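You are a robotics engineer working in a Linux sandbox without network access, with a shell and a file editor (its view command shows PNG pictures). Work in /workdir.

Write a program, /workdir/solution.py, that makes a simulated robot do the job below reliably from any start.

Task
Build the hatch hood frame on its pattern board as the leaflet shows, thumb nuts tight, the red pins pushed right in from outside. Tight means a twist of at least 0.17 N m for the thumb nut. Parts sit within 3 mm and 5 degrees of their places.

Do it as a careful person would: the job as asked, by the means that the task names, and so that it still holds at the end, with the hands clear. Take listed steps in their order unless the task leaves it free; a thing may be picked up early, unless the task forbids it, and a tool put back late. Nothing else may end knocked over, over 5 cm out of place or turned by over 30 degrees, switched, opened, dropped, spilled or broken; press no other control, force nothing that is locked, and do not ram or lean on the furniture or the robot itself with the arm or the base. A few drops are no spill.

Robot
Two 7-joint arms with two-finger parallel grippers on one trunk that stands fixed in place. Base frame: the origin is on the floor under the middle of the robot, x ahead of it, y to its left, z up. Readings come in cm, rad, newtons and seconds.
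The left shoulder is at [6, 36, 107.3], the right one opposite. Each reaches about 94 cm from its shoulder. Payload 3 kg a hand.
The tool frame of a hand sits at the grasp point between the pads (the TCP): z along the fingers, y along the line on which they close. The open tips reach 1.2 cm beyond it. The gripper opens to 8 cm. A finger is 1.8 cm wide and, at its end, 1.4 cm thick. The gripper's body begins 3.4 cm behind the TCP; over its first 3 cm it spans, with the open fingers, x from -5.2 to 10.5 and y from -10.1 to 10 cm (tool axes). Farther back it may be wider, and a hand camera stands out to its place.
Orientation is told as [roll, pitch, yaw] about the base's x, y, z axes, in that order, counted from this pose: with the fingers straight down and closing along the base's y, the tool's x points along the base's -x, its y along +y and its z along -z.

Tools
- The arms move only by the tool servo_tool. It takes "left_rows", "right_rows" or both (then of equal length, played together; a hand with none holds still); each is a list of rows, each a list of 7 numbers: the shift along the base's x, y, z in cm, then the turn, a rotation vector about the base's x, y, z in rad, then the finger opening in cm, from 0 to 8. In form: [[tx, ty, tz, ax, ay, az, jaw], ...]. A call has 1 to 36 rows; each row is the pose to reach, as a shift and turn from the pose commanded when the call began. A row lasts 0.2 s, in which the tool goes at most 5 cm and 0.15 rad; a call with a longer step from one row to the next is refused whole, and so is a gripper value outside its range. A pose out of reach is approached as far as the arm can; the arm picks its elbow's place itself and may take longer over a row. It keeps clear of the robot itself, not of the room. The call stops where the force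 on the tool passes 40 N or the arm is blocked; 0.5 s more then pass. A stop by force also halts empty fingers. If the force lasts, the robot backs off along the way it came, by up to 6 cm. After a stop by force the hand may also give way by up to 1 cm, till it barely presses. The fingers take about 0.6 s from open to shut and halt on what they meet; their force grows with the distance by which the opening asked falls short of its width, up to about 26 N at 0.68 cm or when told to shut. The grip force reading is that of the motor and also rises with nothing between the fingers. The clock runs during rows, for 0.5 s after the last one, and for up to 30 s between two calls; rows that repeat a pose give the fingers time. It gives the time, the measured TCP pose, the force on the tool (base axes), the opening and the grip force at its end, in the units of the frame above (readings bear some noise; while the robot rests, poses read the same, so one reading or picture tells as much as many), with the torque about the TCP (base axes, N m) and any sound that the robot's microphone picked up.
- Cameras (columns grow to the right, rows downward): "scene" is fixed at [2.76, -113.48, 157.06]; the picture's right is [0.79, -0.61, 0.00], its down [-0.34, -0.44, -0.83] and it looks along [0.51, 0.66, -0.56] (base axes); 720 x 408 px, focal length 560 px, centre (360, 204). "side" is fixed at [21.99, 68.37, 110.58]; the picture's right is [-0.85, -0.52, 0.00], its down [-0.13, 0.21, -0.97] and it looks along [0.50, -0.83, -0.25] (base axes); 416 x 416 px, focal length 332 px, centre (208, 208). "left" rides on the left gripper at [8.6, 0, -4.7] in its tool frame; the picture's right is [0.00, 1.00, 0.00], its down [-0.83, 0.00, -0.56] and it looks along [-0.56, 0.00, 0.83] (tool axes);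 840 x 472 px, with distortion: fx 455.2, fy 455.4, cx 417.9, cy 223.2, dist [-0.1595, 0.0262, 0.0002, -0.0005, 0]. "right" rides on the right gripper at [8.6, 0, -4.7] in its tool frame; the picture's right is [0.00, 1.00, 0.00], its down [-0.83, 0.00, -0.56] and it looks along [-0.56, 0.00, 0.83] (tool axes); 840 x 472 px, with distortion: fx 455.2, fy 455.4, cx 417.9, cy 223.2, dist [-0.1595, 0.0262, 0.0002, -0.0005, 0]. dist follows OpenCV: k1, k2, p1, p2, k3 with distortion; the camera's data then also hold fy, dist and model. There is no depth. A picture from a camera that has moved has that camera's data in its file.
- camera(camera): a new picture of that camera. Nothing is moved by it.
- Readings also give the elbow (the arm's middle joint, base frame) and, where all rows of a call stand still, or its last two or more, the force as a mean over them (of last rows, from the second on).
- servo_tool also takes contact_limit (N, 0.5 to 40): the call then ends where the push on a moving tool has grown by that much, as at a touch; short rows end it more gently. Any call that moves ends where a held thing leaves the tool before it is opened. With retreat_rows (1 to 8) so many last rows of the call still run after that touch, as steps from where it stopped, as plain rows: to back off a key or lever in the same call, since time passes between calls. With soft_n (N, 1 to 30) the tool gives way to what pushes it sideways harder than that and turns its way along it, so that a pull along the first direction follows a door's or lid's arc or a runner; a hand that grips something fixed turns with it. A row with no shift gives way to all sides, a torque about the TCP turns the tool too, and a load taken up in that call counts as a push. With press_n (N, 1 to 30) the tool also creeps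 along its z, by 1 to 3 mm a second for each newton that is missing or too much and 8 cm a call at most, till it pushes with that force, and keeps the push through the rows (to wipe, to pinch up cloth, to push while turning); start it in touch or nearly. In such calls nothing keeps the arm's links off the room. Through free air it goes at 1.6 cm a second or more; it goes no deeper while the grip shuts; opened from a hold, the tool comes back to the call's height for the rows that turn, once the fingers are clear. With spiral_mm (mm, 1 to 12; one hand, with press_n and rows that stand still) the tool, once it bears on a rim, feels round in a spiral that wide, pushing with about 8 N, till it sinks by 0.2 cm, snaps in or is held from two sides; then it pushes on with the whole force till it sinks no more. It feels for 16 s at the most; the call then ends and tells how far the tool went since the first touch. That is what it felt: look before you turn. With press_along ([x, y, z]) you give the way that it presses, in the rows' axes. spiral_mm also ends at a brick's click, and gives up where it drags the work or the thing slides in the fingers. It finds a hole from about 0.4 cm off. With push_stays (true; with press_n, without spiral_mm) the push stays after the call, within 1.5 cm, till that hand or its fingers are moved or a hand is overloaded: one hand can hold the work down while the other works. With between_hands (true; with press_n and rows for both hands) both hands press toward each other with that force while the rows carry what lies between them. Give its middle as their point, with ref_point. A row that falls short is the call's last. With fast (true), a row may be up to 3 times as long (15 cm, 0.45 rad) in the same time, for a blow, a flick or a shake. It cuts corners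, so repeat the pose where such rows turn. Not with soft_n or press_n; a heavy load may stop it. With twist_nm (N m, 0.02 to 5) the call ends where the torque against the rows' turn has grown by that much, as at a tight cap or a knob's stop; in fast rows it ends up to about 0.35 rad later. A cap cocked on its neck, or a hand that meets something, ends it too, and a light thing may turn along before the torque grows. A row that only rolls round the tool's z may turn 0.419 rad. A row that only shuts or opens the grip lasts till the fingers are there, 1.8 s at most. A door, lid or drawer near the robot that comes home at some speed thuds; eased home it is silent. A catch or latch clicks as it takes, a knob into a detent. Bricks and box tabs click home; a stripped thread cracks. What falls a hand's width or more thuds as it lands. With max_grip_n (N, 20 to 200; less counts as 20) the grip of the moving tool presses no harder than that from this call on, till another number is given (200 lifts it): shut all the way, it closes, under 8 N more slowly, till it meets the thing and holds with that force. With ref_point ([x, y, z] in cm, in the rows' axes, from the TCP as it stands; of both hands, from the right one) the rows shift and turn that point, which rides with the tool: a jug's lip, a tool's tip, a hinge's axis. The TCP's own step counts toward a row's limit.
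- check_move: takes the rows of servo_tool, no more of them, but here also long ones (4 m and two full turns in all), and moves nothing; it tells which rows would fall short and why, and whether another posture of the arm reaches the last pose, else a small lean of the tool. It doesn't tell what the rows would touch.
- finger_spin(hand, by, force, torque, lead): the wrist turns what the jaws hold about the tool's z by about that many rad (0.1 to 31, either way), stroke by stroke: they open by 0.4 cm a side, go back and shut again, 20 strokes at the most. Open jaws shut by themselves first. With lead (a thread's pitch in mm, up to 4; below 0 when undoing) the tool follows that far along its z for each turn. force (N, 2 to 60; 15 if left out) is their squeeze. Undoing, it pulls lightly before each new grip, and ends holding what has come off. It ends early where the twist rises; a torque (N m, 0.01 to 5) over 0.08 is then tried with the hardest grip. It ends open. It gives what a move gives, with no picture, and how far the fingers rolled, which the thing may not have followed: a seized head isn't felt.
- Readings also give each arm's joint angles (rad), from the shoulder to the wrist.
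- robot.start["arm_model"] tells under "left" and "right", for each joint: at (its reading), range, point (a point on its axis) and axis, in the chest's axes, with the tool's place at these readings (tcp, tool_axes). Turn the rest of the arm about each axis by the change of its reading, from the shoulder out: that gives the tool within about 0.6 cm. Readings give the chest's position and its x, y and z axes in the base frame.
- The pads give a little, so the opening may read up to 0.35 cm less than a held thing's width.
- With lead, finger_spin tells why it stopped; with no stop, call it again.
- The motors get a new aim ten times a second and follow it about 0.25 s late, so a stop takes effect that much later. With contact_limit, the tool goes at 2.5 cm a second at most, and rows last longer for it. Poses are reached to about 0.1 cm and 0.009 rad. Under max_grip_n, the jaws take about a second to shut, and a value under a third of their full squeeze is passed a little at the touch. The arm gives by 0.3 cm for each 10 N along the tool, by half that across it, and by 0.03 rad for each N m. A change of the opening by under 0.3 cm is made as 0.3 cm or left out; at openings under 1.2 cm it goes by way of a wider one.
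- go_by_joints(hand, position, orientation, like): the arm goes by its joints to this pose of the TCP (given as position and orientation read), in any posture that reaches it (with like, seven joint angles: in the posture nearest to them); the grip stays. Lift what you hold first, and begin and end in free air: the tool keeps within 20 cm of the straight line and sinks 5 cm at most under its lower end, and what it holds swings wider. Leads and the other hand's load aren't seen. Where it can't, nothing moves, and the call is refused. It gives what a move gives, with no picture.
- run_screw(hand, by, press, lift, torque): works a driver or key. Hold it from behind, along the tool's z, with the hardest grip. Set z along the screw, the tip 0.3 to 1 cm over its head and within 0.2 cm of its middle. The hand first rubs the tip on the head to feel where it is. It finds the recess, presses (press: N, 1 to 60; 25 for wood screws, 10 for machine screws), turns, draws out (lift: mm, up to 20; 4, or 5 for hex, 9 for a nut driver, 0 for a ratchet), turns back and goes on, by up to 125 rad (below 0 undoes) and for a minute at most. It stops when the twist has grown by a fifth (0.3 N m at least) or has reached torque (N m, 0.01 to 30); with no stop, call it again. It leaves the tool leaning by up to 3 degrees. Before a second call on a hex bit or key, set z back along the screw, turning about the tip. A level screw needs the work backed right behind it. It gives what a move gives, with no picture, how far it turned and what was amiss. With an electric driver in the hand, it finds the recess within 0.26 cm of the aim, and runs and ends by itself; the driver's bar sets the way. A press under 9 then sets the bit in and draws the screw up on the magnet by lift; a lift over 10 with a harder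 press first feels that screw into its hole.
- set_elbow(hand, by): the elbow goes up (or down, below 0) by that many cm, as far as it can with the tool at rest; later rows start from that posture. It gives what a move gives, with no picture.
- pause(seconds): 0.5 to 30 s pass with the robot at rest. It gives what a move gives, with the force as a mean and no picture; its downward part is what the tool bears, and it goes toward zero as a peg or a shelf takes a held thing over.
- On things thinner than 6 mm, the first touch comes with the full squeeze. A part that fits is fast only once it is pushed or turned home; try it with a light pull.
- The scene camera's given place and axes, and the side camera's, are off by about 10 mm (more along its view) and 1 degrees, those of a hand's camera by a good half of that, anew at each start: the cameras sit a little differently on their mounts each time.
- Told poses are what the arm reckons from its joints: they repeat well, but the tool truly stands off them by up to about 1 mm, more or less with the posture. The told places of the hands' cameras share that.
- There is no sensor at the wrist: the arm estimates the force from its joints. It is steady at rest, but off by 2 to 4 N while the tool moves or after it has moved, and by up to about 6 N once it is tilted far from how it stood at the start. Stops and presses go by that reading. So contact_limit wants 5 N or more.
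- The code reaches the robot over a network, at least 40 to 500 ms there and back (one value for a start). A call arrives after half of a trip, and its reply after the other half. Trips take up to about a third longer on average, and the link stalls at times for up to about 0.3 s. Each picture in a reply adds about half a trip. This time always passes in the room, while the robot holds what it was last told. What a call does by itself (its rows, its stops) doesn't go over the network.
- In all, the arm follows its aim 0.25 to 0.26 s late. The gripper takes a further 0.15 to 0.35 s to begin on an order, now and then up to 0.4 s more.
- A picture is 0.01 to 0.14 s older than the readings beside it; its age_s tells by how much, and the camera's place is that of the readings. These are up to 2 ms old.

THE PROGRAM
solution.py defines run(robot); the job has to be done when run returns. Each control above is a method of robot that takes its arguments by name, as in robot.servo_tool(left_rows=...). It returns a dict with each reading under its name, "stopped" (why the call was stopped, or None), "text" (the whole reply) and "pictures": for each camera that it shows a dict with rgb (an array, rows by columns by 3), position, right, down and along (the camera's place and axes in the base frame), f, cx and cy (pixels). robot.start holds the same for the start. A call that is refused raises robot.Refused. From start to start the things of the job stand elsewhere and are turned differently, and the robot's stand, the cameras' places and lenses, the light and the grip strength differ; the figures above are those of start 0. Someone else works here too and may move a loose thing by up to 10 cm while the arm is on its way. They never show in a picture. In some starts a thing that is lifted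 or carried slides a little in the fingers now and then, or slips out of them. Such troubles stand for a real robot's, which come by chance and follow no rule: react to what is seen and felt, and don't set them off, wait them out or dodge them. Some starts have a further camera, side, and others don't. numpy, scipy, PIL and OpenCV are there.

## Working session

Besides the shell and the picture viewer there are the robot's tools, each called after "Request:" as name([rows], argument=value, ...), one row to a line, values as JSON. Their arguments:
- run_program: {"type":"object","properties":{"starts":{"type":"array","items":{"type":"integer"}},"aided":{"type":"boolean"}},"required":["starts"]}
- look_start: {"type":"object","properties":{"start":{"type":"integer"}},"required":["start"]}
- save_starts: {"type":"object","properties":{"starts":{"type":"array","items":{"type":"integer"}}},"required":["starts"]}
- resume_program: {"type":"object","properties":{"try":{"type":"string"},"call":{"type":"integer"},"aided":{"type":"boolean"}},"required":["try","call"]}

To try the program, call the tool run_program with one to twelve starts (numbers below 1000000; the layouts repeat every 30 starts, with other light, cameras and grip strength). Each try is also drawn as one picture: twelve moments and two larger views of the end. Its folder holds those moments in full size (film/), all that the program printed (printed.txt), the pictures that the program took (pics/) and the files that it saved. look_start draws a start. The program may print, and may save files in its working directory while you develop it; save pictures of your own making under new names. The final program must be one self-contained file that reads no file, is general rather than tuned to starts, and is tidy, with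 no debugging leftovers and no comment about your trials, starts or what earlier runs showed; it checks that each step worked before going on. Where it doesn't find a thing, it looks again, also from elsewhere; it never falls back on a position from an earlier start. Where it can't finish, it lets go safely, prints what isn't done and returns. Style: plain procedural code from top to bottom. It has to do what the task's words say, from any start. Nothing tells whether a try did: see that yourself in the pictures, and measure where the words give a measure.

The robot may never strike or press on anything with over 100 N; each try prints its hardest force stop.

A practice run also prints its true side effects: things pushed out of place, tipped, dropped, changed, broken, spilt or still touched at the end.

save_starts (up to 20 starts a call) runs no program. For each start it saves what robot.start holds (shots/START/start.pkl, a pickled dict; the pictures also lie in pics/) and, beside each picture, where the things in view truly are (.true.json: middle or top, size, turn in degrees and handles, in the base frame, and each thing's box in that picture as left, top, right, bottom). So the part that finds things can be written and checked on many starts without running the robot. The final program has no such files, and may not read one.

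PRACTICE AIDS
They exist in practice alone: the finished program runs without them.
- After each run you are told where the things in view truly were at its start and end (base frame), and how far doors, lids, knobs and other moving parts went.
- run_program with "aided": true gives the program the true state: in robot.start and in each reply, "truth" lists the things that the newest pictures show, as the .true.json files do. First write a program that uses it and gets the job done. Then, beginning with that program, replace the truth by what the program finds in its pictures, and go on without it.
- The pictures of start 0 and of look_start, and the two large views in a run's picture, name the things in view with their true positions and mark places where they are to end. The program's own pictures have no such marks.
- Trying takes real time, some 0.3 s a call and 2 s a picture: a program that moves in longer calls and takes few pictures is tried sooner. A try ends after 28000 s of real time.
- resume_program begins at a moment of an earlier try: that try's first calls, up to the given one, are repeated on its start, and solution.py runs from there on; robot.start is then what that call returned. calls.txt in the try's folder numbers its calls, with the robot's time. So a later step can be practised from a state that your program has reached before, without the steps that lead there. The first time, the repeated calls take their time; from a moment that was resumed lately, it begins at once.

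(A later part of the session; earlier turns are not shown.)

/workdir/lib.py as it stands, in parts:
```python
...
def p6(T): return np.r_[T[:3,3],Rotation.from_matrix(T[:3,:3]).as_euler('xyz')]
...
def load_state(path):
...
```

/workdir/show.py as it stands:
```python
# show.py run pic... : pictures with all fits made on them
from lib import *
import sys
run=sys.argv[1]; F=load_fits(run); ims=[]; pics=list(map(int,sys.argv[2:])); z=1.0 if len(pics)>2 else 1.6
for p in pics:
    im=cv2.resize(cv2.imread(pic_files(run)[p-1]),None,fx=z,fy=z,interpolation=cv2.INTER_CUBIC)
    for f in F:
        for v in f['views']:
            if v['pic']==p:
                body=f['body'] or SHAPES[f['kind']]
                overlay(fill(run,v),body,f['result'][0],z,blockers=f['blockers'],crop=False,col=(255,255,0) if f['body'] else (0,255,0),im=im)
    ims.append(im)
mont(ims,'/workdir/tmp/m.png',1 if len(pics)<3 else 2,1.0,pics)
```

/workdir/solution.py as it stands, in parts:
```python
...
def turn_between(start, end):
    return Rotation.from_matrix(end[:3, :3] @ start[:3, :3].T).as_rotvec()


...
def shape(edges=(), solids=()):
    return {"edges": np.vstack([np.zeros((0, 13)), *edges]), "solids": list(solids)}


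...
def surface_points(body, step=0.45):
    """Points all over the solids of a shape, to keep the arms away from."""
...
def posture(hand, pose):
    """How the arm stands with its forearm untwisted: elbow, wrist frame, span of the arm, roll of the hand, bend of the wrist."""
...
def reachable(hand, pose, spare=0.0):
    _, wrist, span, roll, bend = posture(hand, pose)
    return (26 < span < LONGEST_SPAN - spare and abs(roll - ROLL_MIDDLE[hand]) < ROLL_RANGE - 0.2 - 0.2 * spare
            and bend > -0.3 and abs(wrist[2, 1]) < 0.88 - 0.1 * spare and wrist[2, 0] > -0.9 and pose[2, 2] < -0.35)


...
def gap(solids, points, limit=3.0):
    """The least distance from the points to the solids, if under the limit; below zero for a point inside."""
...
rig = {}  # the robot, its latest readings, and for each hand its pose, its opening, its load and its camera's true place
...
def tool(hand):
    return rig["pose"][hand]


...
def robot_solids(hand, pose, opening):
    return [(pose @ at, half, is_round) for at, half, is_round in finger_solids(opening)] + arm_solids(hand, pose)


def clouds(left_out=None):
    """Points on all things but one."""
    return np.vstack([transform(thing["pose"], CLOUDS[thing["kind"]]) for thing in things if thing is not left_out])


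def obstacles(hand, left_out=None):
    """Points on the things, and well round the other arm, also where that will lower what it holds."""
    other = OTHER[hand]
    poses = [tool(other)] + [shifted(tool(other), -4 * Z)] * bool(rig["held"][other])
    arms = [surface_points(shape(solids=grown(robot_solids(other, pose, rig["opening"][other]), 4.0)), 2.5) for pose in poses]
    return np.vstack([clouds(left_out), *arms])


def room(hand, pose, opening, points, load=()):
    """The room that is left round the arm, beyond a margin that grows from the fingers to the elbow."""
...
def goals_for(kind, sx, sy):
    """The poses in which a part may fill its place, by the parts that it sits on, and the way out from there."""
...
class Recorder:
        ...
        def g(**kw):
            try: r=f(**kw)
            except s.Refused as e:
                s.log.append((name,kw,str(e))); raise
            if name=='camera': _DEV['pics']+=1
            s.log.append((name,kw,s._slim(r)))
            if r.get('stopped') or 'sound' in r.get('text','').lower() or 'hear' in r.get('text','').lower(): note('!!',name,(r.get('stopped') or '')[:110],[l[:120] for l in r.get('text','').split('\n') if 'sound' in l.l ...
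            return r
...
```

```bash
cd /workdir && export OMP_NUM_THREADS=1 OPENBLAS_NUM_THREADS=1 && diff <(grep -A16 '^def align' runs/020_start22/solution.py) <(grep -A16 '^def align' src/8_handling.py); cat > t47.py <<'E'
from lib import *
for st in ['030_start31/t1337','030_start29/t1377','030_start28/t1453']:
    load_state(st); part=rig['held']['right']; hand='right'
    goal=min(goals_for('bow',1,0),key=lambda g:norm(turn_between(g['pose'],part['pose'])))
    aim=goal['pose']@inv(part['in_hand'])
    print(p6(aim),p6(tool('left')),reachable(hand,aim,-0.4),posture(hand,aim)[2:],room(hand,aim,2.18,obstacles(hand,part)),room(hand,aim,2.18,clouds(part)))
    S=robot_solids(hand,aim,2.18); O=obstacles(hand,part)
    print([round(gap([s],O),2) for s in S])
    L=surface_points(shape(solids=robot_solids('left',tool('left'),8)),1.0)
    print([round(gap([s],L,9),2) for s in S])
E
python t47.py
```

```text
16,17c16,17
< def push_home(hand, kind, inward, depth, searching):
<     """Pushes the held part in by this depth, feeling round for the hole if asked to. Returns how much of it is left."""
---
> def lean_in(hand, bow, out):
>     """Starts a bow in its forks with one foot first, and sweeps that foot outward till it leans on the wall of its fork.
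[ 86.727 -13.857  91.771  -2.738  -0.001  -1.563] [68.561  7.163 98.834  3.14   0.501  2.355] True (np.float64(67.73879992928944), np.float64(1.2654878689462397), np.float64(0.6638945903519232)) -0.9577273325981672 1.7
[3.0, 3.0, 3.0, 3.0, 3.0, 3.0, 3.0, 3.0, 3.0, 3.0, 3.0, 3.0, 3.0, 3.0, 3.0, np.float64(0.34), np.float64(1.51), 3.0]
[9, 9, 9, 9, 9, 9, 9, 9, 9, 9, 9, 9, 9, 9, 9, np.float64(6.31), np.float64(6.88), 9]
[ 86.826 -13.823  91.727  -2.742  -0.001  -1.562] [68.618  7.191 98.8   -3.14   0.5    2.358] True (np.float64(67.88840460283446), np.float64(1.2673142527642463), np.float64(0.6723788614454047)) -0.8890400105213596 1.7
[3.0, 3.0, 3.0, 3.0, 3.0, 3.0, 3.0, 3.0, 3.0, 3.0, 3.0, 3.0, 3.0, 3.0, 3.0, np.float64(0.41), np.float64(1.54), 3.0]
[9, 9, 9, 9, 9, 9, 9, 9, 9, 9, 9, 9, 9, 9, 9, np.float64(6.33), np.float64(6.91), 9]
[ 86.57  -13.717  91.992  -2.718   0.047  -1.546] [68.582  7.257 98.92  -3.14   0.5    2.357] True (np.float64(67.1002702300628), np.float64(1.2879860742175913), np.float64(0.602587847476641)) -0.8699399313805973 1.7
[3.0, 3.0, 3.0, 3.0, 3.0, 3.0, 3.0, 3.0, 3.0, 3.0, 3.0, 3.0, 3.0, 3.0, 3.0, np.float64(0.43), np.float64(1.84), 3.0]
[9, 9, 9, 9, 9, 9, 9, 9, 9, 9, 9, 9, 9, 9, 9, np.float64(6.72), np.float64(7.34), 9]
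```

```bash
cd /workdir && awk '/STATE s10/{f=1} f' runs/030_start29/notes.txt | grep -vE 'cand|anchor' | tail -n +49 | grep -vE 'measure|neighbour' | cut -c1-200 | head -120; grep -E 'built (mount|pad)|truth' runs/030_start29/notes.txt | head -12
```

```text
 711   1642 p116 !! servo_tool stopped in row 5 (right hand): the force on the tool changed by as much as was asked; the commanded pose now l []
 711   1645 p116 feel True 2.623 [-0.5 -3.9  0.1]
 712   1645 p116 !! servo_tool stopped in row 4 (right hand): the force on the tool changed by as much as was asked; the commanded pose now l []
 712   1646 p116 feel True 2.613 [ 0.1 -4.9 -1.4]
 712   1646 p116 pushed 2.463
 712   1646 p116 not seated 2.463 [ 0.039  0.082 -3.273] [ 0.004 -0.001 -0.003]
 717   1650 p118 align [ 0.106 -0.003  0.022] [-0.004 -0.009  0.001]
 719   1652 p119 align [-0.019  0.006 -0.03 ] [0.001 0.    0.   ]
 720   1654 p119 leaned [ 86.73 -13.94  94.89] [ 0.1 -3.  -1.6] [0.21 0.1  0.13]
 721   1657 p119 leaned [ 86.73 -14.13  94.07] [ 0.  -0.3 -3.3] [ 0.52 -0.23  0.15]
 722   1660 p119 leaned [ 86.78 -14.08  94.02] [-1.8 -9.6  1.2] [ 0.37 -0.07  0.24]
 723   1660 p119 !! servo_tool stopped in row 4 (right hand): the force on the tool changed by as much as was asked; the commanded pose now l []
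 723   1661 p119 feel True 2.392 [-1.6 -3.5 -2.5]
 723   1661 p119 pushed 2.242
 723   1661 p119 not seated 2.242 [-0.019  0.006 -3.33 ] [0.001 0.    0.   ]
 728   1666 p121 align [ 0.022  0.04  -0.088] [-0.025 -0.017 -0.004]
 728   1666 p121 TROUBLE the bow can't be fitted as it is held
 728   1666 p121 truth [86.8, -11.2, 89.0]/91.0 [74.0, 24.9, 83.6]/0.0
 728   1666 p121 STATE t1665
 732   1682 p121 feel False 0.306 [-1.  -0.9  4.1]
 744   1737 p125 found bow 0.495 [57.473  2.632 73.938  0.001 -0.    -3.117]
 744   1737 p125 =====plan bow 1 0 right watched [ 0.     2.75  15.    -2.742  0.     1.571] from [57.477  2.642 73.89   0.     0.    -3.117] to [ 86.812 -11.007  76.79    0.      0.     -3.14 ] False
 750   1780 p126 feel False -0.007 [-1.5 -1.7  0.4]
 751   1782 p126 shut 2.16 25.9 [-1.3 -1.6  0.5]
 757   1794 p128 align [ 0.038 -0.047 -1.558] [-0.    -0.001  0.003]
 757   1794 p128 TROUBLE the bow can't be fitted as it is held
 757   1794 p128 truth [86.8, -11.0, 90.5]/-90.0 [74.0, 24.9, 83.6]/0.0
 757   1794 p128 STATE t1793
 761   1806 p128 feel False 0.227 [ 0.1 -3.3  3.8]
 773   1859 p132 found bow 0.496 [57.541  2.59  73.908  0.001  0.    -3.116]
 773   1859 p132 =====plan bow 1 0 right watched [ 0.    -2.75  15.     2.842  0.     1.571] from [57.538  2.606 73.89   0.     0.    -3.116] to [ 86.812 -11.007  76.79    0.      0.      0.002] False
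 778   1902 p133 feel False -0.019 [ 1.6  0.6 -0.5]
 779   1903 p133 shut 2.16 26.0 [ 1.8 -0.2  1.3]
 785   1920 p135 align [-0.036  0.024 -1.559] [-0.005  0.002  0.005]
 787   1922 p136 align [0.025 0.088 0.01 ] [ 0.006 -0.001 -0.003]
 789   1923 p137 align [ 0.012 -0.075  0.016] [-0.003 -0.002  0.004]
 791   1925 p138 align [-0.022 -0.006 -0.026] [-0.001 -0.001 -0.004]
 792   1925 p138 !! servo_tool stopped in row 6 (right hand): the force on the tool changed by as much as was asked; the commanded pose now l []
 792   1927 p138 feel True 2.723 [-0.9 -3.7 -2.2]
 793   1927 p138 !! servo_tool stopped in row 4 (right hand): the force on the tool changed by as much as was asked; the commanded pose now l []
 793   1928 p138 feel True 2.663 [-0.7 -5.3 -2.1]
 793   1928 p138 pushed 2.513
 793   1928 p138 not seated 2.513 [-0.022 -0.006 -3.326] [-0.001 -0.001 -0.004]
 798   1932 p140 align [ 0.252 -0.054  0.037] [-0.002 -0.015 -0.001]
 800   1934 p141 align [-0.019  0.026  0.016] [ 0.003 -0.    -0.   ]
 801   1936 p141 leaned [ 86.78 -14.02  94.95] [-2.1 -1.3 -3.3] [-0.03 -0.22  0.05]
 802   1939 p141 leaned [ 86.76 -14.2   94.13] [-0.4  0.6 -4.1] [ 0.28 -0.04  0.05]
 803   1942 p141 leaned [ 86.84 -14.09  94.07] [-1.1 -7.5  1. ] [0.15 0.   0.23]
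 804   1942 p141 !! servo_tool stopped in row 4 (right hand): the force on the tool changed by as much as was asked; the commanded pose now l []
 804   1943 p141 feel True 2.343 [-1.3 -2.5 -2.6]
 804   1943 p141 pushed 2.193
 804   1943 p141 not seated 2.193 [-0.019  0.026 -3.284] [ 0.003 -0.    -0.   ]
 809   1947 p143 align [ 0.006  0.007 -0.103] [-0.026 -0.015 -0.007]
 809   1947 p143 TROUBLE the bow can't be fitted as it is held
 809   1947 p143 truth [86.9, -11.2, 89.0]/91.0 [74.0, 24.9, 83.6]/0.0
 809   1947 p143 STATE t1947
 813   1964 p143 feel False 0.297 [-0.7 -3.   4.2]
 825   2020 p147 found bow 0.527 [57.652  2.678 73.93   0.001 -0.    -3.11 ]
 825   2020 p147 =====plan bow 1 0 right watched [ 0.     0.    15.     2.933 -0.294  1.632] from [57.652  2.69  73.89   0.     0.    -3.11 ] to [ 86.812 -11.007  76.79    0.      0.      0.002] False
 831   2064 p148 feel False 0.018 [ 0.5 -1.3  3.2]
 832   2066 p148 shut 2.16 26.0 [ 0.5 -1.7  3. ]
 838   2082 p150 align [ 0.203 -0.307 -1.567] [-0.001 -0.002 -0.005]
 840   2085 p151 align [-0.043  0.035 -0.049] [0.001 0.001 0.006]
 842   2086 p152 align [-0.039  0.053  0.071] [ 0.001  0.003 -0.001]
 844   2088 p153 align [-0.043  0.014 -0.047] [ 0.002  0.001 -0.002]
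 845   2088 p153 !! servo_tool stopped in row 5 (right hand): the force on the tool changed by as much as was asked; the commanded pose now l []
 845   2090 p153 feel True 2.692 [ 0.5  1.1 -1.5]
 846   2090 p153 !! servo_tool stopped in row 4 (right hand): the force on the tool changed by as much as was asked; the commanded pose now l []
 846   2091 p153 feel True 2.692 [-1.4  2.1 -0.7]
 846   2091 p153 pushed 2.542
 846   2091 p153 not seated 2.542 [-0.043  0.014 -3.347] [ 0.002  0.001 -0.002]
 851   2098 p155 align [0.066 0.082 0.128] [ 0.007 -0.003 -0.004]
 853   2099 p156 align [-0.075 -0.011 -0.011] [-0.     0.003  0.006]
 855   2101 p157 align [-0.019 -0.008 -0.034] [-0.005  0.001 -0.001]
 856   2103 p157 leaned [ 86.84 -11.57  95.02] [ 1.7 -1.1 -3. ] [0.07 0.2  0.12]
 857   2103 p157 !! servo_tool stopped in row 13 (right hand): the force on the tool changed by as much as was asked; the commanded pose now  []
 858   2106 p157 !! servo_tool stopped in row 5 (right hand): the force on the tool changed by as much as was asked; the commanded pose now l []
 858   2108 p157 feel True 2.492 [ 1.3 -3.   0.2]
 859   2108 p157 !! servo_tool stopped in row 4 (right hand): the force on the tool changed by as much as was asked; the commanded pose now l []
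 859   2109 p157 feel True 2.426 [-0.3 -3.3 -0.5]
 859   2109 p157 pushed 2.276
 859   2109 p157 not seated 2.276 [-0.019 -0.008 -3.334] [-0.005  0.001 -0.001]
 864   2116 p159 align [ 0.341 -0.099 -0.147] [-0.013 -0.022 -0.003]
 866   2118 p160 align [ 0.048 -0.037 -0.034] [-0.003 -0.004 -0.003]
 868   2119 p161 align [0.003 0.034 0.048] [-0.     0.001  0.002]
 869   2121 p161 leaned [ 86.84 -11.05  95.02] [-0.9 -0.8 -3.7] [ 0.25 -0.25 -0.03]
 870   2124 p161 leaned [ 86.86 -11.24  94.4 ] [-0.6 -5.9  2.1] [0.12 0.13 0.07]
 871   2127 p161 leaned [ 86.84 -11.26  94.37] [-0.3  0.2  6.7] [ 0.02 -0.04  0.05]
 872   2127 p161 !! servo_tool stopped in row 4 (right hand): the force on the tool changed by as much as was asked; the commanded pose now l []
 872   2128 p161 feel True 2.703 [-1.5  1.  -3.9]
 872   2128 p161 pushed 2.553
 872   2128 p161 not seated 2.553 [ 0.003  0.034 -3.252] [-0.     0.001  0.002]
 877   2133 p163 align [ 0.164  0.047 -0.003] [ 0.005 -0.008 -0.001]
 879   2135 p164 align [-0.012 -0.03  -0.037] [-0.002 -0.001  0.002]
 880   2137 p164 leaned [ 86.88 -11.55  94.93] [-0.6 -1.3 -3.3] [ 0.28 -0.17  0.03]
 881   2137 p164 !! servo_tool stopped in row 13 (right hand): the force on the tool changed by as much as was asked; the commanded pose now  []
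 882   2140 p164 !! servo_tool stopped in row 5 (right hand): the force on the tool changed by as much as was asked; the commanded pose now l []
 882   2142 p164 feel True 2.579 [-1.2 -1.3 -1.9]
 883   2142 p164 !! servo_tool stopped in row 4 (right hand): the force on the tool changed by as much as was asked; the commanded pose now l []
 883   2143 p164 feel True 2.551 [-0.6 -2.6 -1.2]
 883   2143 p164 pushed 2.401
 883   2143 p164 not seated 2.401 [-0.012 -0.03  -3.337] [-0.002 -0.001  0.002]
 888   2150 p166 TROUBLE the bow did not go in
 888   2150 p166 truth [86.7, -11.1, 88.9]/90.0 [74.0, 24.9, 83.6]/0.0
 888   2150 p166 STATE t2150
 892   2164 p166 !! servo_tool stopped in row 9 (right hand): the force on the tool changed by as much as was asked; the commanded pose now l []
 892   2167 p166 feel True 0.296 [-0.8 -0.8 -1.8]
 893   2168 p166 feel False 0.296 [-1.6 -2.   4.5]
 906   2229 p170 found bow 0.514 [57.659  2.95  73.915  0.    -0.    -3.11 ]
 906   2229 p170 =====plan bow 1 0 right watched [ 0.     2.75  15.    -2.742  0.     1.571] from [57.664  2.956 73.89   0.     0.    -3.11 ] to [ 86.812 -11.007  76.79    0.      0.     -3.14 ] False
 912   2272 p171 feel False -0.008 [-0.3 -2.7  2.3]
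 913   2274 p171 shut 2.16 26.1 [-0.3 -2.8  2.7]
 919   2286 p173 align [-0.026 -0.119 -1.593] [-0.003 -0.     0.004]
 919   2286 p173 TROUBLE the bow can't be fitted as it is held
 919   2286 p173 truth [86.8, -10.9, 90.5]/-90.0 [74.0, 24.9, 83.6]/0.0
 919   2286 p173 STATE t2286
 923   2297 p173 !! servo_tool stopped in row 9 (right hand): the force on the tool changed by as much as was asked; the commanded pose now l []
 923   2300 p173 feel True 0.254 [ 0.3 -2.7 -1. ]
 924   2301 p173 feel False 0.254 [ 0.8 -2.6  3.1]
 936   2356 p177 found bow 0.506 [57.705  2.877 73.914  0.    -0.    -3.109]
  72    185 p31 built pad True [-0.036  0.009  0.091] [-0.001  0.013 -0.001]
  72    185 p31 truth [75.8, -24.0, 76.2]/-90.0 [74.0, 18.0, 75.0]/-90.0
 100    246 p39 built pad True [-0.077  0.013 -0.002] [-0.006 -0.002  0.   ]
 100    246 p39 truth [75.8, -24.0, 76.2]/-90.0 [75.8, 1.9, 76.2]/-90.0
 135    335 p47 built mount True [ 0.008  0.031 -0.035] [ 0.001 -0.017 -0.003]
 135    335 p47 truth [84.3, 1.9, 78.0]/-90.0 [61.1, -51.5, 75.6]/129.0 [88.9, -53.6, 75.6]/152.0 [78.9, -52.5, 75.6]/-95.0
 152    368 p52 built mount True [-0.018  0.028 -0.04 ] [-0.003  0.001 -0.005]
 152    368 p52 truth [84.3, 1.9, 78.0]/-90.0 [61.1, -51.5, 75.6]/129.0 [88.9, -53.6, 75.6]/152.0 [84.4, -24.0, 78.0]/-90.0
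 176    411 p59 built mount True [-0.004  0.006 -0.107] [0.013 0.001 0.007]
 176    411 p59 truth [84.3, 1.9, 78.0]/-90.0 [67.4, 2.0, 78.0]/90.0 [88.9, -53.6, 75.6]/152.0 [84.4, -24.0, 78.0]/-90.0
 205    463 p66 built mount True [ 0.056  0.04  -0.085] [-0.003 -0.001 -0.048]
 205    463 p66 truth [84.3, 1.9, 78.0]/-90.0 [67.4, 2.0, 78.0]/90.0 [67.2, -24.2, 78.0]/93.0 [84.3, -23.9, 78.0]/-90.0
```

```bash
cd /workdir && awk '/STATE s5/{f=1} /STATE s6/{exit} f' runs/030_start29/notes.txt | grep -vE 'cand' | cut -c1-220; echo; echo == 32;  awk '/STATE s1$/{f=1} f' runs/030_start32/notes.txt | grep -vE 'cand|anchor' | cut -c1-220
```

```text
 176    411 p59 STATE s5
 176    411 p59 =====plan mount -1 -1 right shift [ 5.2   -0.288  2.785  3.142 -0.5    1.571] from [ 90.098 -51.198  73.89    0.      0.     -2.054] to [ 64.549 -51.031  73.89    0.      0.     -3.14 ] True
 178    420 p60 measure mount 0.735 331 [-0.063  0.019 -0.005  0.     0.     0.003] near 0.73 far 0.73 colour 1.00
 180    424 p60 feel False -0.016 [-2.7 -1.2  0.4]
 181    425 p60 shut 2.81 25.6 [-2.5 -1.1  0.8]
 184    431 p60 !! servo_tool stopped in row 7 (right hand): the force on the tool changed by as much as was asked; the commanded pose now l []
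 184    433 p60 feel True 0.225 [ 0.  -0.7  0.7]
 185    434 p60 feel False 0.215 [-1.1 -1.   6.4]
 189    438 p61 measure mount 0.745 328 [-0.083  0.097  0.028  0.     0.     0.006] near 0.75 far 0.74 colour 1.00
 189    438 p61 =====plan mount -1 -1 right fit [5.2   0.    2.1   3.142 0.    3.142] from [ 64.632 -51.128  73.89    0.      0.     -3.134] to [ 70.02  -24.033  76.29    0.      0.      3.141] False
 191    444 p62 measure mount 0.655 393 [-0.039 -0.11   0.036  0.     0.     0.006] near 0.65 far 0.66 colour 1.00
 193    447 p62 feel False 0.0 [-0.4 -0.8 -0.5]
 194    449 p62 shut 1.91 25.5 [-0.7 -0.9 -0.7]
 197    454 p63 anchor right 0.886 176 [-0.005  0.042  0.014] [-0.001 -0.002  0.001]
 197    454 p63 measure mount 0.62 310 [ 0.051  0.083 -0.041  0.001 -0.012  0.005] near 0.62 far 0.62 colour 0.67
 197    454 p63 align [ 0.051  0.083 -1.459] [ 0.001 -0.012 -0.005]
 199    456 p64 anchor right 0.862 180 [-0.035  0.079  0.001] [-0.001 -0.003  0.001]
 199    456 p64 measure mount 0.633 309 [-0.031  0.017  0.004  0.    -0.001 -0.006] near 0.63 far 0.63 colour 1.00
 199    456 p64 align [-0.031  0.017 -0.004] [ 0.    -0.001  0.006]
 200    456 p64 !! servo_tool stopped in row 8 (right hand): the force on the tool passed its limit at 40 N (the readings are from after the []
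 200    458 p64 feel True 0.208 [ 0.4 -0.8  0.5]
 201    459 p64 feel False 0.198 [-0.6 -1.3  6.4]
 201    459 p64 pushed 0.048
 202    459 p65 anchor right 0.725 211 [-0.001  0.06   0.01 ] [ 0.001 -0.003  0.001]
 202    459 p65 measure mount 0.568 306 [ 0.013 -0.14   0.042  0.001  0.002  0.003] near 0.57 far 0.57 colour 1.00
 202    459 p65 seated [-0.01   0.063 -0.08 ] [-0.002 -0.001  0.005]
 205    463 p66 anchor right 0.749 239 [0.016 0.075 0.003] [-0.002 -0.002  0.002]
 205    463 p66 measure mount 0.626 393 [ 0.066 -0.023  0.005 -0.001 -0.     0.053] near 0.63 far 0.63 colour 1.00
 205    463 p66 built mount True [ 0.056  0.04  -0.085] [-0.003 -0.001 -0.048]
 205    463 p66 truth [84.3, 1.9, 78.0]/-90.0 [67.4, 2.0, 78.0]/90.0 [67.2, -24.2, 78.0]/93.0 [84.3, -23.9, 78.0]/-90.0

== 32
  73    194 p32 STATE s1
  73    194 p32 =====plan pad 0 1 left drag [-8.376 -0.233  2.763 -3.142  0.42  -1.885] from [78.005 18.367 74.068  0.     0.    -0.051] to [69.005 10.867 74.068  0.     0.    -0.051] True
  76    207 p33 measure pad 0.737 297 [0.065 0.076 0.033 0.    0.    0.002] near 0.74 far 0.74 colour 0.67
  78    211 p33 feel False 0.004 [-0.8  3.3  0.5]
  79    213 p33 shut 0.5 25.1 [-0.8  3.1  0.6]
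  80    219 p33 feel False 0.019 [ 1.8  2.4 -0.7]
  83    222 p34 measure pad 0.764 308 [0.043 0.447 0.017 0.    0.    0.043] near 0.76 far 0.76 colour 0.78
  83    222 p34 =====plan pad 0 1 left fit [-0.119  0.     1.555  3.142  0.2    3.142] from [69.071 11.312 74.068 -0.     0.    -0.008] to [75.76   2.029 75.268  0.     0.     0.007] False
  85    228 p35 measure pad 0.73 190 [ 0.015 -0.169  0.027  0.     0.     0.   ] near 0.73 far 0.73 colour 1.00
  87    232 p35 feel False -0.015 [-2.   3.7  2.5]
  88    234 p35 shut 3.55 24.9 [-1.8  3.9  2.6]
  90    235 p35 !! servo_tool stopped in row 11 (left hand): the held thing left the tool; the commanded pose is now the measured one []
  90    238 p35 TROUBLE the left hand was stopped on its way
  90    238 p35 truth [75.9, -24.0, 76.2]/-90.0 [74.3, -5.1, 76.2]/95.0
  90    238 p35 STATE t238
 103    304 p39 found pad 0.699 [74.365 -5.086 75.988 -0.447  0.    -3.04 ]
 103    304 p39 neighbour pin 0.465 [ 58.658 -11.196  74.808   0.      0.     -1.582] [ 58.757 -11.295  74.726  -0.011   0.008  -1.585]
 103    304 p39 neighbour nut 0.687 [58.113 -3.344 74.068  0.     0.     0.   ] [58.276 -3.337 73.978  0.003 -0.025 -0.   ]
 103    304 p39 =====plan pad 0 1 right fit [ 0.     0.     1.9    3.142  0.    -0.393] from [58.25  -3.34  74.068  0.     0.    -0.   ] to [ 57.393 -17.099  74.068   0.      0.     -1.564] True
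 105    341 p40 measure nut 0.508 121 [0.048 0.152 0.016 0.    0.    0.   ] near 0.51 far 0.50 colour 1.00
 107    345 p40 feel False 0.002 [-1.1 -0.2  1.1]
 108    346 p40 shut 2.32 25.0 [-1.  -0.2  1.5]
 111    355 p40 feel False 0.222 [-1.2 -0.2  5. ]
 115    359 p41 measure nut 0.56 121 [0.023 0.082 0.023 0.    0.    0.   ] near 0.56 far 0.56 colour 1.00
 115    359 p41 =====plan pad 0 1 right shift [-1.631 -0.     0.735  3.142  0.2   -0.   ] from [ 58.757 -11.295  74.808   0.      0.     -1.585] to [ 73.851 -10.984  76.008   0.      0.     -3.135] True
 117    368 p42 measure pin 0.609 175 [-0.105  0.019  0.009  0.     0.     0.004] near 0.61 far 0.61 colour 1.00
 119    372 p42 feel False 0.025 [-0.9  0.9  0.3]
 120    374 p42 shut 1.4 24.6 [-0.9  1.   0.5]
 123    382 p42 feel False 0.037 [-0.1 -0.2 -0.1]
 126    385 p43 measure pin 0.588 175 [-0.006 -0.041  0.011  0.     0.     0.01 ] near 0.59 far 0.59 colour 1.00
 126    385 p43 =====plan pad 0 1 right shift [-1.631  0.     0.735  3.142 -0.2    3.142] from [ 73.857 -10.944  76.008   0.      0.     -3.125] to [ 73.851 -10.984  76.008   0.      0.     -3.135] True
 129    402 p44 measure pin 0.626 158 [-0.007 -0.046  0.014  0.     0.     0.004] near 0.63 far 0.63 colour 1.00
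 131    406 p44 feel False 0.02 [-0.2  0.5 -0.4]
 132    408 p44 shut 1.4 25.1 [-0.2  0.4 -0.3]
 135    413 p44 feel False 0.007 [ 0.   0.4 -0.1]
 138    416 p45 measure pin 0.609 158 [ 0.032 -0.034  0.016  0.     0.     0.004] near 0.61 far 0.61 colour 1.00
 138    416 p45 =====plan pad 0 1 right shift [-1.573  0.     0.792  3.142 -0.3    3.142] from [ 73.818 -10.951  76.008   0.      0.     -3.131] to [ 73.851 -10.984  76.008   0.      0.     -3.135] True
 140    425 p46 measure pin 0.588 158 [-0.023  0.021  0.016  0.     0.     0.001] near 0.59 far 0.59 colour 1.00
 142    429 p46 feel False 0.058 [-1.6  1.2  0.4]
 143    431 p46 shut 1.4 24.4 [-1.5  1.1  0.5]
 146    436 p46 feel False 0.04 [-0.3  1.2  0.8]
 149    439 p47 measure pin 0.573 158 [-0.026 -0.044  0.016  0.     0.     0.008] near 0.57 far 0.58 colour 1.00
 149    439 p47 =====plan pad 0 1 right shift [-1.631  0.     0.735  3.142 -0.2    3.142] from [ 73.876 -10.94   76.008   0.      0.     -3.127] to [ 73.851 -10.984  76.008   0.      0.     -3.135] True
 151    448 p48 measure pin 0.623 158 [-0.014 -0.001  0.016  0.     0.     0.001] near 0.62 far 0.62 colour 1.00
 153    452 p48 feel False -0.027 [-0.9  0.9  0. ]
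 154    454 p48 shut 1.4 24.9 [-0.9  1.   0.1]
 157    458 p48 feel False 0.007 [-0.5  0.  -0.2]
 160    462 p49 measure pin 0.617 158 [-0.012 -0.032  0.014  0.     0.     0.009] near 0.62 far 0.62 colour 1.00
 160    462 p49 =====plan pad 0 1 right shift [-1.631  0.     0.735  3.142 -0.2    3.142] from [ 73.863 -10.952  76.008   0.      0.     -3.125] to [ 73.851 -10.984  76.008   0.      0.     -3.135] True
 162    472 p50 measure pin 0.617 158 [-0.005 -0.001  0.015  0.     0.     0.001] near 0.62 far 0.62 colour 1.00
 164    476 p50 feel False 0.068 [-0.5  1.4  1. ]
 165    478 p50 shut 1.4 25.3 [-0.4  1.5  1.2]
 168    483 p50 feel False 0.067 [-0.7  0.8  0.3]
 171    486 p51 measure pin 0.622 158 [-0.017  0.045  0.013  0.     0.     0.013] near 0.62 far 0.62 colour 1.00
 171    486 p51 CRASH Traceback (most recent call last):
  File "solution.py", line 2072, in real_run
    build(*step)
    ~~~~~^^^^^^^
  File "solution.py", line 2049, in build
    raise Trouble(f"no way was found to fit a {kind}")
<run_path>.Trouble: no way was found to fit a pad

 171    486 p51 STATE crash
 172    497 p51 cpu {'OPENBLAS_NUM_THREADS': '1', 'OMP_NUM_THREADS': '1'} 2 244.879 MB 183
```

```bash
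cd /workdir && echo == 38;  awk '/STATE s0$/{f=1} f' runs/030_start38/notes.txt | grep -vE 'cand|anchor' | cut -c1-200 | head -120
```

```text
== 38
  88    208 p41 STATE s0
  88    208 p41 =====plan pad 0 -1 right fit [-0.119  0.     1.555  3.142 -0.2   -0.   ] from [71.836  7.501 73.889  0.     0.    -0.   ] to [ 76.071 -28.892  75.089   0.      0.      0.014] False
  91    251 p42 measure pad 0.837 122 [ 0.16   0.051  0.012  0.     0.    -0.002] near 0.84 far 0.84 colour 1.00
  93    253 p42 !! servo_tool stopped in row 5 (right hand): the force on the tool changed by as much as was asked; the commanded pose now l []
  93    255 p42 feel True 1.126 [-0.3  1.   0.8]
  94    255 p42 !! servo_tool stopped in row 3 (right hand): the force on the tool changed by as much as was asked; the commanded pose now l []
  94    256 p42 feel True 1.089 [-1.5  0.9 -0.1]
  95    257 p42 TROUBLE something is in the way to the pad
  95    257 p42 truth [71.9, 7.5, 75.0]/-91.0 [74.4, 13.3, 75.0]/-90.0
  95    257 p42 STATE t257
 104    290 p46 found pad 0.713 [71.85   7.478 73.802  0.009 -0.002  3.14 ]
 104    290 p46 neighbour pad 0.723 [73.716 13.28  73.889  0.     0.     0.014] [74.268 13.391 73.802 -0.001  0.002  0.019]
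 104    290 p46 neighbour nut 0.498 [54.458 12.894 73.889  0.     0.     0.   ] [54.441 12.746 73.958 -0.002 -0.003  0.001]
 104    290 p46 =====plan pad 0 -1 right fit [ 0.119  0.     1.555  3.142 -0.2    3.142] from [71.851  7.484 73.889  0.     0.     3.14 ] to [ 76.071 -28.892  75.089   0.      0.     -3.128] False
 107    308 p47 measure pad 0.849 122 [-0.145 -0.059  0.007  0.     0.    -0.   ] near 0.85 far 0.85 colour 1.00
 109    312 p47 feel False 0.031 [-0.8  0.8 -0.2]
 110    314 p47 shut 3.55 27.7 [-0.8  0.5 -0.1]
 113    320 p48 measure pad 0.665 58 [-0.085 -0.035 -0.025 -0.     0.004  0.005] near 0.67 far 0.67 colour 0.50
 115    322 p49 measure pad 0.726 58 [ 0.036 -0.04   0.146  0.002 -0.004  0.001] near 0.73 far 0.73 colour 0.50
 115    322 p49 align [ 0.036 -0.04  -1.646] [ 0.002 -0.004 -0.001]
 117    324 p50 measure pad 0.599 58 [-0.001  0.047 -0.167  0.003  0.005  0.005] near 0.48 far 0.60 colour 0.50
 117    324 p50 align [-0.002  0.047  0.167] [ 0.003  0.005 -0.005]
 119    326 p51 measure pad 0.599 58 [-0.028 -0.012  0.013 -0.001  0.006 -0.003] near 0.60 far 0.60 colour 0.50
 119    326 p51 align [-0.028 -0.012 -0.013] [-0.001  0.006  0.003]
 120    329 p51 feel False 0.103 [-3.8  0.1  1.1]
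 120    329 p51 pushed -0.047
 121    329 p52 measure pad 0.517 60 [-0.183 -0.041  0.131 -0.003  0.004  0.001] near 0.41 far 0.52 colour 1.00
 121    329 p52 seated [-0.182 -0.043  0.018] [-0.004  0.007  0.   ]
 124    332 p53 measure pad 0.532 122 [ 0.125 -0.02   0.021  0.    -0.    -0.   ] near 0.53 far 0.53 colour 1.00
 124    332 p53 built pad True [-0.057 -0.061 -0.002] [-0.003  0.007  0.   ]
 124    332 p53 truth [75.9, -28.9, 76.2]/-90.0 [74.4, 13.3, 75.0]/-90.0
 124    332 p53 STATE s1
 124    332 p53 =====plan pad 0 1 left drag [-8.3   -0.     2.5   -3.142  0.    -1.885] from [74.269 13.392 73.889  0.     0.     0.019] to [69.269  5.892 73.889  0.     0.     0.019] True
 128    355 p54 measure pad 0.755 299 [ 0.126  0.128 -0.035  0.     0.     0.002] near 0.76 far 0.76 colour 0.67
 130    359 p54 feel False 0.061 [1.  0.1 1.1]
 131    360 p54 shut 0.53 27.6 [1.2 0.1 1. ]
 132    365 p54 feel False 0.048 [0.6 0.5 0.7]
 135    368 p55 measure pad 0.784 306 [ 0.065  0.388 -0.026  0.     0.     0.048] near 0.78 far 0.79 colour 0.56
 135    368 p55 =====plan pad 0 1 right fit [-0.119  0.     1.555  3.142 -0.2   -0.   ] from [69.327  6.281 73.889  0.     0.     0.067] to [75.715 -2.894 75.089  0.     0.     0.014] False
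 138    383 p56 measure pad 0.831 122 [ 0.11  -0.092 -0.011  0.     0.    -0.003] near 0.83 far 0.83 colour 1.00
 140    386 p56 feel False 0.033 [-1.   2.2 -2. ]
 141    388 p56 shut 3.55 28.0 [-0.9  2.1 -2.4]
 144    393 p57 measure pad 0.605 58 [-0.182  0.019 -0.081 -0.001  0.     0.002] near 0.61 far 0.61 colour 0.50
 146    395 p58 measure pad 0.673 58 [ 0.035 -0.004  0.049 -0.001 -0.002  0.002] near 0.67 far 0.67 colour 0.50
 146    395 p58 align [-0.035  0.003 -1.549] [ 0.001  0.002 -0.002]
 148    396 p59 measure pad 0.615 58 [ 0.056  0.015  0.012 -0.    -0.003  0.003] near 0.62 far 0.62 colour 0.50
 148    396 p59 align [-0.056 -0.016 -0.012] [ 0.     0.003 -0.003]
 150    398 p60 measure pad 0.628 58 [-0.091 -0.017 -0.008 -0.002  0.001 -0.007] near 0.63 far 0.67 colour 0.50
 150    398 p60 align [0.091 0.018 0.008] [ 0.002 -0.001  0.007]
 152    400 p61 measure pad 0.612 58 [ 0.011  0.004 -0.022 -0.     0.002  0.002] near 0.61 far 0.61 colour 0.50
 152    400 p61 align [-0.011 -0.004  0.022] [ 0.    -0.002 -0.002]
 153    403 p61 feel False 0.157 [-1.7  1.1  1.3]
 153    403 p61 pushed 0.007
 154    403 p62 measure pad 0.45 58 [ 0.018  0.007  0.049  0.001 -0.016  0.002] near 0.45 far 0.49 colour 1.00
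 154    403 p62 seated [-0.018 -0.007  0.101] [-0.001  0.015 -0.003]
 157    406 p63 measure pad 0.566 122 [-0.037 -0.024  0.043  0.     0.002  0.002] near 0.57 far 0.60 colour 1.00
 157    406 p63 built pad True [0.019 0.017 0.059] [-0.001  0.013 -0.006]
 157    406 p63 truth [75.9, -28.9, 76.2]/-90.0 [75.8, -3.0, 76.2]/-90.0
 157    406 p63 STATE s2
 157    406 p63 =====plan mount 1 1 right watched [ 4.813  0.     2.398  3.142 -0.7   -0.   ] from [ 62.184 -55.416  73.889   0.      0.     -2.035] to [81.504 -2.801 76.289  0.     0.     0.015] Fals
 160    415 p64 measure mount 0.697 269 [ 0.114  0.03   0.037  0.     0.    -0.003] near 0.70 far 0.70 colour 0.67
 162    418 p64 feel False -0.049 [-3.6  0.9 -1.1]
 163    420 p64 shut 1.92 28.0 [-4.4  0.8 -0.4]
 172    440 p66 measure mount 0.553 404 [-0.075  0.009 -0.076  0.     0.009  0.001] near 0.55 far 0.55 colour 1.00
 172    440 p66 align [ 0.075 -0.008 -1.424] [-0.    -0.009 -0.001]
 174    442 p67 measure mount 0.515 188 [ 0.032  0.032 -0.042 -0.    -0.006 -0.001] near 0.52 far 0.52 colour 1.00
 174    442 p67 align [-0.032 -0.032  0.042] [0.    0.006 0.001]
 175    442 p67 !! servo_tool stopped in row 6 (right hand): the force on the tool changed by as much as was asked; the commanded pose now l []
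 175    444 p67 feel True 1.697 [-0.5  0.9 -2.9]
 176    444 p67 !! servo_tool stopped in row 6 (right hand): the force on the tool changed by as much as was asked; the commanded pose now l []
 176    446 p67 feel True 0.716 [-2.5 -0.1 -0.2]
 177    447 p67 feel False 0.708 [-4.2 -1.2  6.1]
 178    448 p67 pushed 0.558
 178    448 p67 not seated 0.558 [-0.032 -0.032 -2.258] [0.    0.006 0.001]
 185    455 p69 measure mount 0.276 407 [ 0.073  0.152  0.115  0.003  0.024 -0.   ] near 0.28 far 0.28 colour 0.20
 191    462 p71 measure mount 0.29 416 [-0.055  0.116  0.092 -0.     0.041 -0.003] near 0.29 far 0.29 colour 0.20
 191    462 p71 TROUBLE the mount has slipped
 191    462 p71 truth [84.1, -2.9, 80.9]/-89.0 [91.3, -57.5, 75.6]/163.0 [72.4, -53.3, 75.6]/-76.0 [76.7, -59.5, 75.6]/-101.0
 191    462 p71 STATE t461
 195    475 p71 !! servo_tool stopped in row 7 (right hand): the force on the tool changed by as much as was asked; the commanded pose now l []
 195    477 p71 feel True 0.712 [-3.4  0.7  1.3]
 196    477 p71 !! servo_tool stopped in row 3 (right hand): the force on the tool changed by as much as was asked; the commanded pose now l []
 196    478 p71 feel True 0.712 [-1.3  2.8 -1. ]
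 207    517 p75 found mount 0.62 [ 62.35  -55.124  73.866  -0.007   0.007  -2.023]
 207    517 p75 neighbour mount 0.602 [ 69.839 -54.02   73.889   0.      0.      0.25 ] [ 69.845 -53.859  73.843  -0.007  -0.009   0.256]
 207    517 p75 neighbour pin 0.483 [ 57.507 -49.101  74.629   0.      0.      2.044] [ 57.302 -49.173  74.571   0.012  -0.001   2.044]
 207    517 p75 neighbour batten 0.729 [ 75.741 -47.546  73.889   0.      0.      0.019] [ 75.794 -47.378  73.918   0.006  -0.002   0.02 ]
 207    517 p75 =====plan mount 1 1 right watched [ 4.813  0.     2.398  3.142 -0.7   -0.   ] from [ 62.353 -55.133  73.889   0.      0.     -2.023] to [81.504 -2.801 76.289  0.     0.     0.015] Fals
 210    527 p76 measure mount 0.679 269 [ 0.1   -0.017  0.018  0.     0.    -0.007] near 0.68 far 0.68 colour 0.67
 212    530 p76 feel False -0.011 [-2.1  2.4  1.1]
 213    532 p76 shut 1.92 27.8 [-1.9  2.7  1.1]
 222    551 p78 measure mount 0.551 406 [-0.041  0.089 -0.141  0.002  0.005  0.002] near 0.55 far 0.55 colour 1.00
 222    551 p78 align [ 0.042 -0.089 -1.359] [-0.002 -0.005 -0.002]
 224    553 p79 measure mount 0.516 200 [ 0.031  0.015 -0.017 -0.003 -0.005 -0.001] near 0.52 far 0.52 colour 1.00
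 224    553 p79 align [-0.031 -0.016  0.017] [0.003 0.005 0.001]
 225    555 p79 feel False 0.524 [-3.7 -1.8  6.2]
 226    556 p79 pushed 0.374
 226    556 p79 not seated 0.374 [-0.031 -0.016 -2.283] [0.003 0.005 0.001]
 233    564 p81 measure mount 0.27 408 [ 0.087  0.114  0.1   -0.007  0.014 -0.007] near 0.27 far 0.30 colour 0.20
 239    570 p83 measure mount 0.263 408 [ 0.081  0.117  0.107 -0.007  0.016 -0.006] near 0.26 far 0.30 colour 0.20
 239    570 p83 TROUBLE the mount has slipped
 239    570 p83 truth [84.0, -2.9, 81.1]/-89.0 [91.3, -57.5, 75.6]/163.0 [72.4, -53.3, 75.6]/-76.0 [76.7, -59.5, 75.6]/-101.0
 239    570 p83 STATE t570
 243    584 p83 !! servo_tool stopped in row 7 (right hand): the force on the tool changed by as much as was asked; the commanded pose now l []
 243    586 p83 feel True 0.554 [-1.8  1.4 -0.3]
 244    586 p83 !! servo_tool stopped in row 3 (right hand): the force on the tool changed by as much as was asked; the commanded pose now l []
 244    587 p83 feel True 0.554 [-1.9 -0.1 -1.3]
 255    613 p87 found mount 0.623 [ 62.396 -54.772  73.854  -0.011   0.008  -2.019]
 255    613 p87 neighbour mount 0.607 [ 69.834 -53.855  73.889   0.      0.      0.256] [ 69.861 -53.857  73.826  -0.004  -0.009   0.255]
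 255    613 p87 neighbour pin 0.492 [ 57.302 -49.173  74.629   0.      0.      2.044] [ 57.313 -49.177  74.572   0.018  -0.006   2.046]
 255    613 p87 neighbour batten 0.734 [ 75.793 -47.381  73.889   0.      0.      0.02 ] [ 75.815 -47.378  73.908   0.005  -0.002   0.02 ]
 255    613 p87 =====plan mount 1 1 right watched [ 4.813  0.     2.398  3.142 -0.7   -0.   ] from [ 62.402 -54.784  73.889   0.      0.     -2.019] to [81.504 -2.801 76.289  0.     0.     0.015] Fals
 258    624 p88 measure mount 0.668 263 [ 0.075 -0.034  0.022  0.     0.    -0.005] near 0.67 far 0.67 colour 0.67
 260    627 p88 feel False -0.06 [-2.3  3.1  0.7]
 261    629 p88 shut 1.92 28.2 [-2.1  2.9  1. ]
 270    647 p90 measure mount 0.562 406 [-0.053  0.037 -0.106 -0.005  0.007  0.003] near 0.56 far 0.56 colour 1.00
 270    647 p90 align [ 0.054 -0.036 -1.394] [ 0.005 -0.007 -0.003]
 272    649 p91 measure mount 0.545 189 [ 0.026 -0.031  0.05  -0.003 -0.001  0.002] near 0.54 far 0.56 colour 1.00
 272    649 p91 align [-0.027  0.03  -0.05 ] [ 0.003  0.001 -0.002]
 273    649 p91 !! servo_tool stopped in row 8 (right hand): the force on the tool changed by as much as was asked; the commanded pose now l []
```

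```bash
cd /workdir && export OMP_NUM_THREADS=1 OPENBLAS_NUM_THREADS=1 && head -5 runs/030_start38/notes.txt | cut -c1-200; awk '$1>=163 && $1<=191' runs/030_start38/notes.txt | grep anchor; python show.py 030_start38 65 66 67 68 69 70
```

```text
  30     69 p13 calibrate 0.68
  34     82 p15 rack 0.353 [73.94  23.645 73.889  0.     0.     0.015]
  88    208 p41 STATE s0
  88    208 p41 =====plan pad 0 -1 right fit [-0.119  0.     1.555  3.142 -0.2   -0.   ] from [71.836  7.501 73.889  0.     0.    -0.   ] to [ 76.071 -28.892  75.089   0.      0.      0.014] False
  91    251 p42 measure pad 0.837 122 [ 0.16   0.051  0.012  0.     0.    -0.002] near 0.84 far 0.84 colour 1.00
 172    440 p66 anchor left 0.633 700 [ 0.117 -0.128  0.014] [ 0.001  0.005 -0.001]
 172    440 p66 anchor left 0.641 700 [ 0.152 -0.189 -0.04 ] [ 0.001  0.004 -0.   ]
 174    442 p67 anchor left 0.627 624 [ 0.185 -0.24  -0.087] [ 0.001  0.005 -0.   ]
 185    455 p69 anchor left 0.63 636 [ 0.193 -0.226 -0.06 ] [-0.003  0.006 -0.001]
 185    455 p69 anchor left 0.668 636 [ 0.202 -0.149 -0.006] [-0.009  0.001  0.004]
 191    462 p71 anchor left 0.661 633 [ 0.191 -0.134  0.046] [-0.009  0.001  0.003]
 191    462 p71 anchor left 0.673 631 [ 0.177 -0.109  0.073] [-0.008  0.001  0.003]
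```

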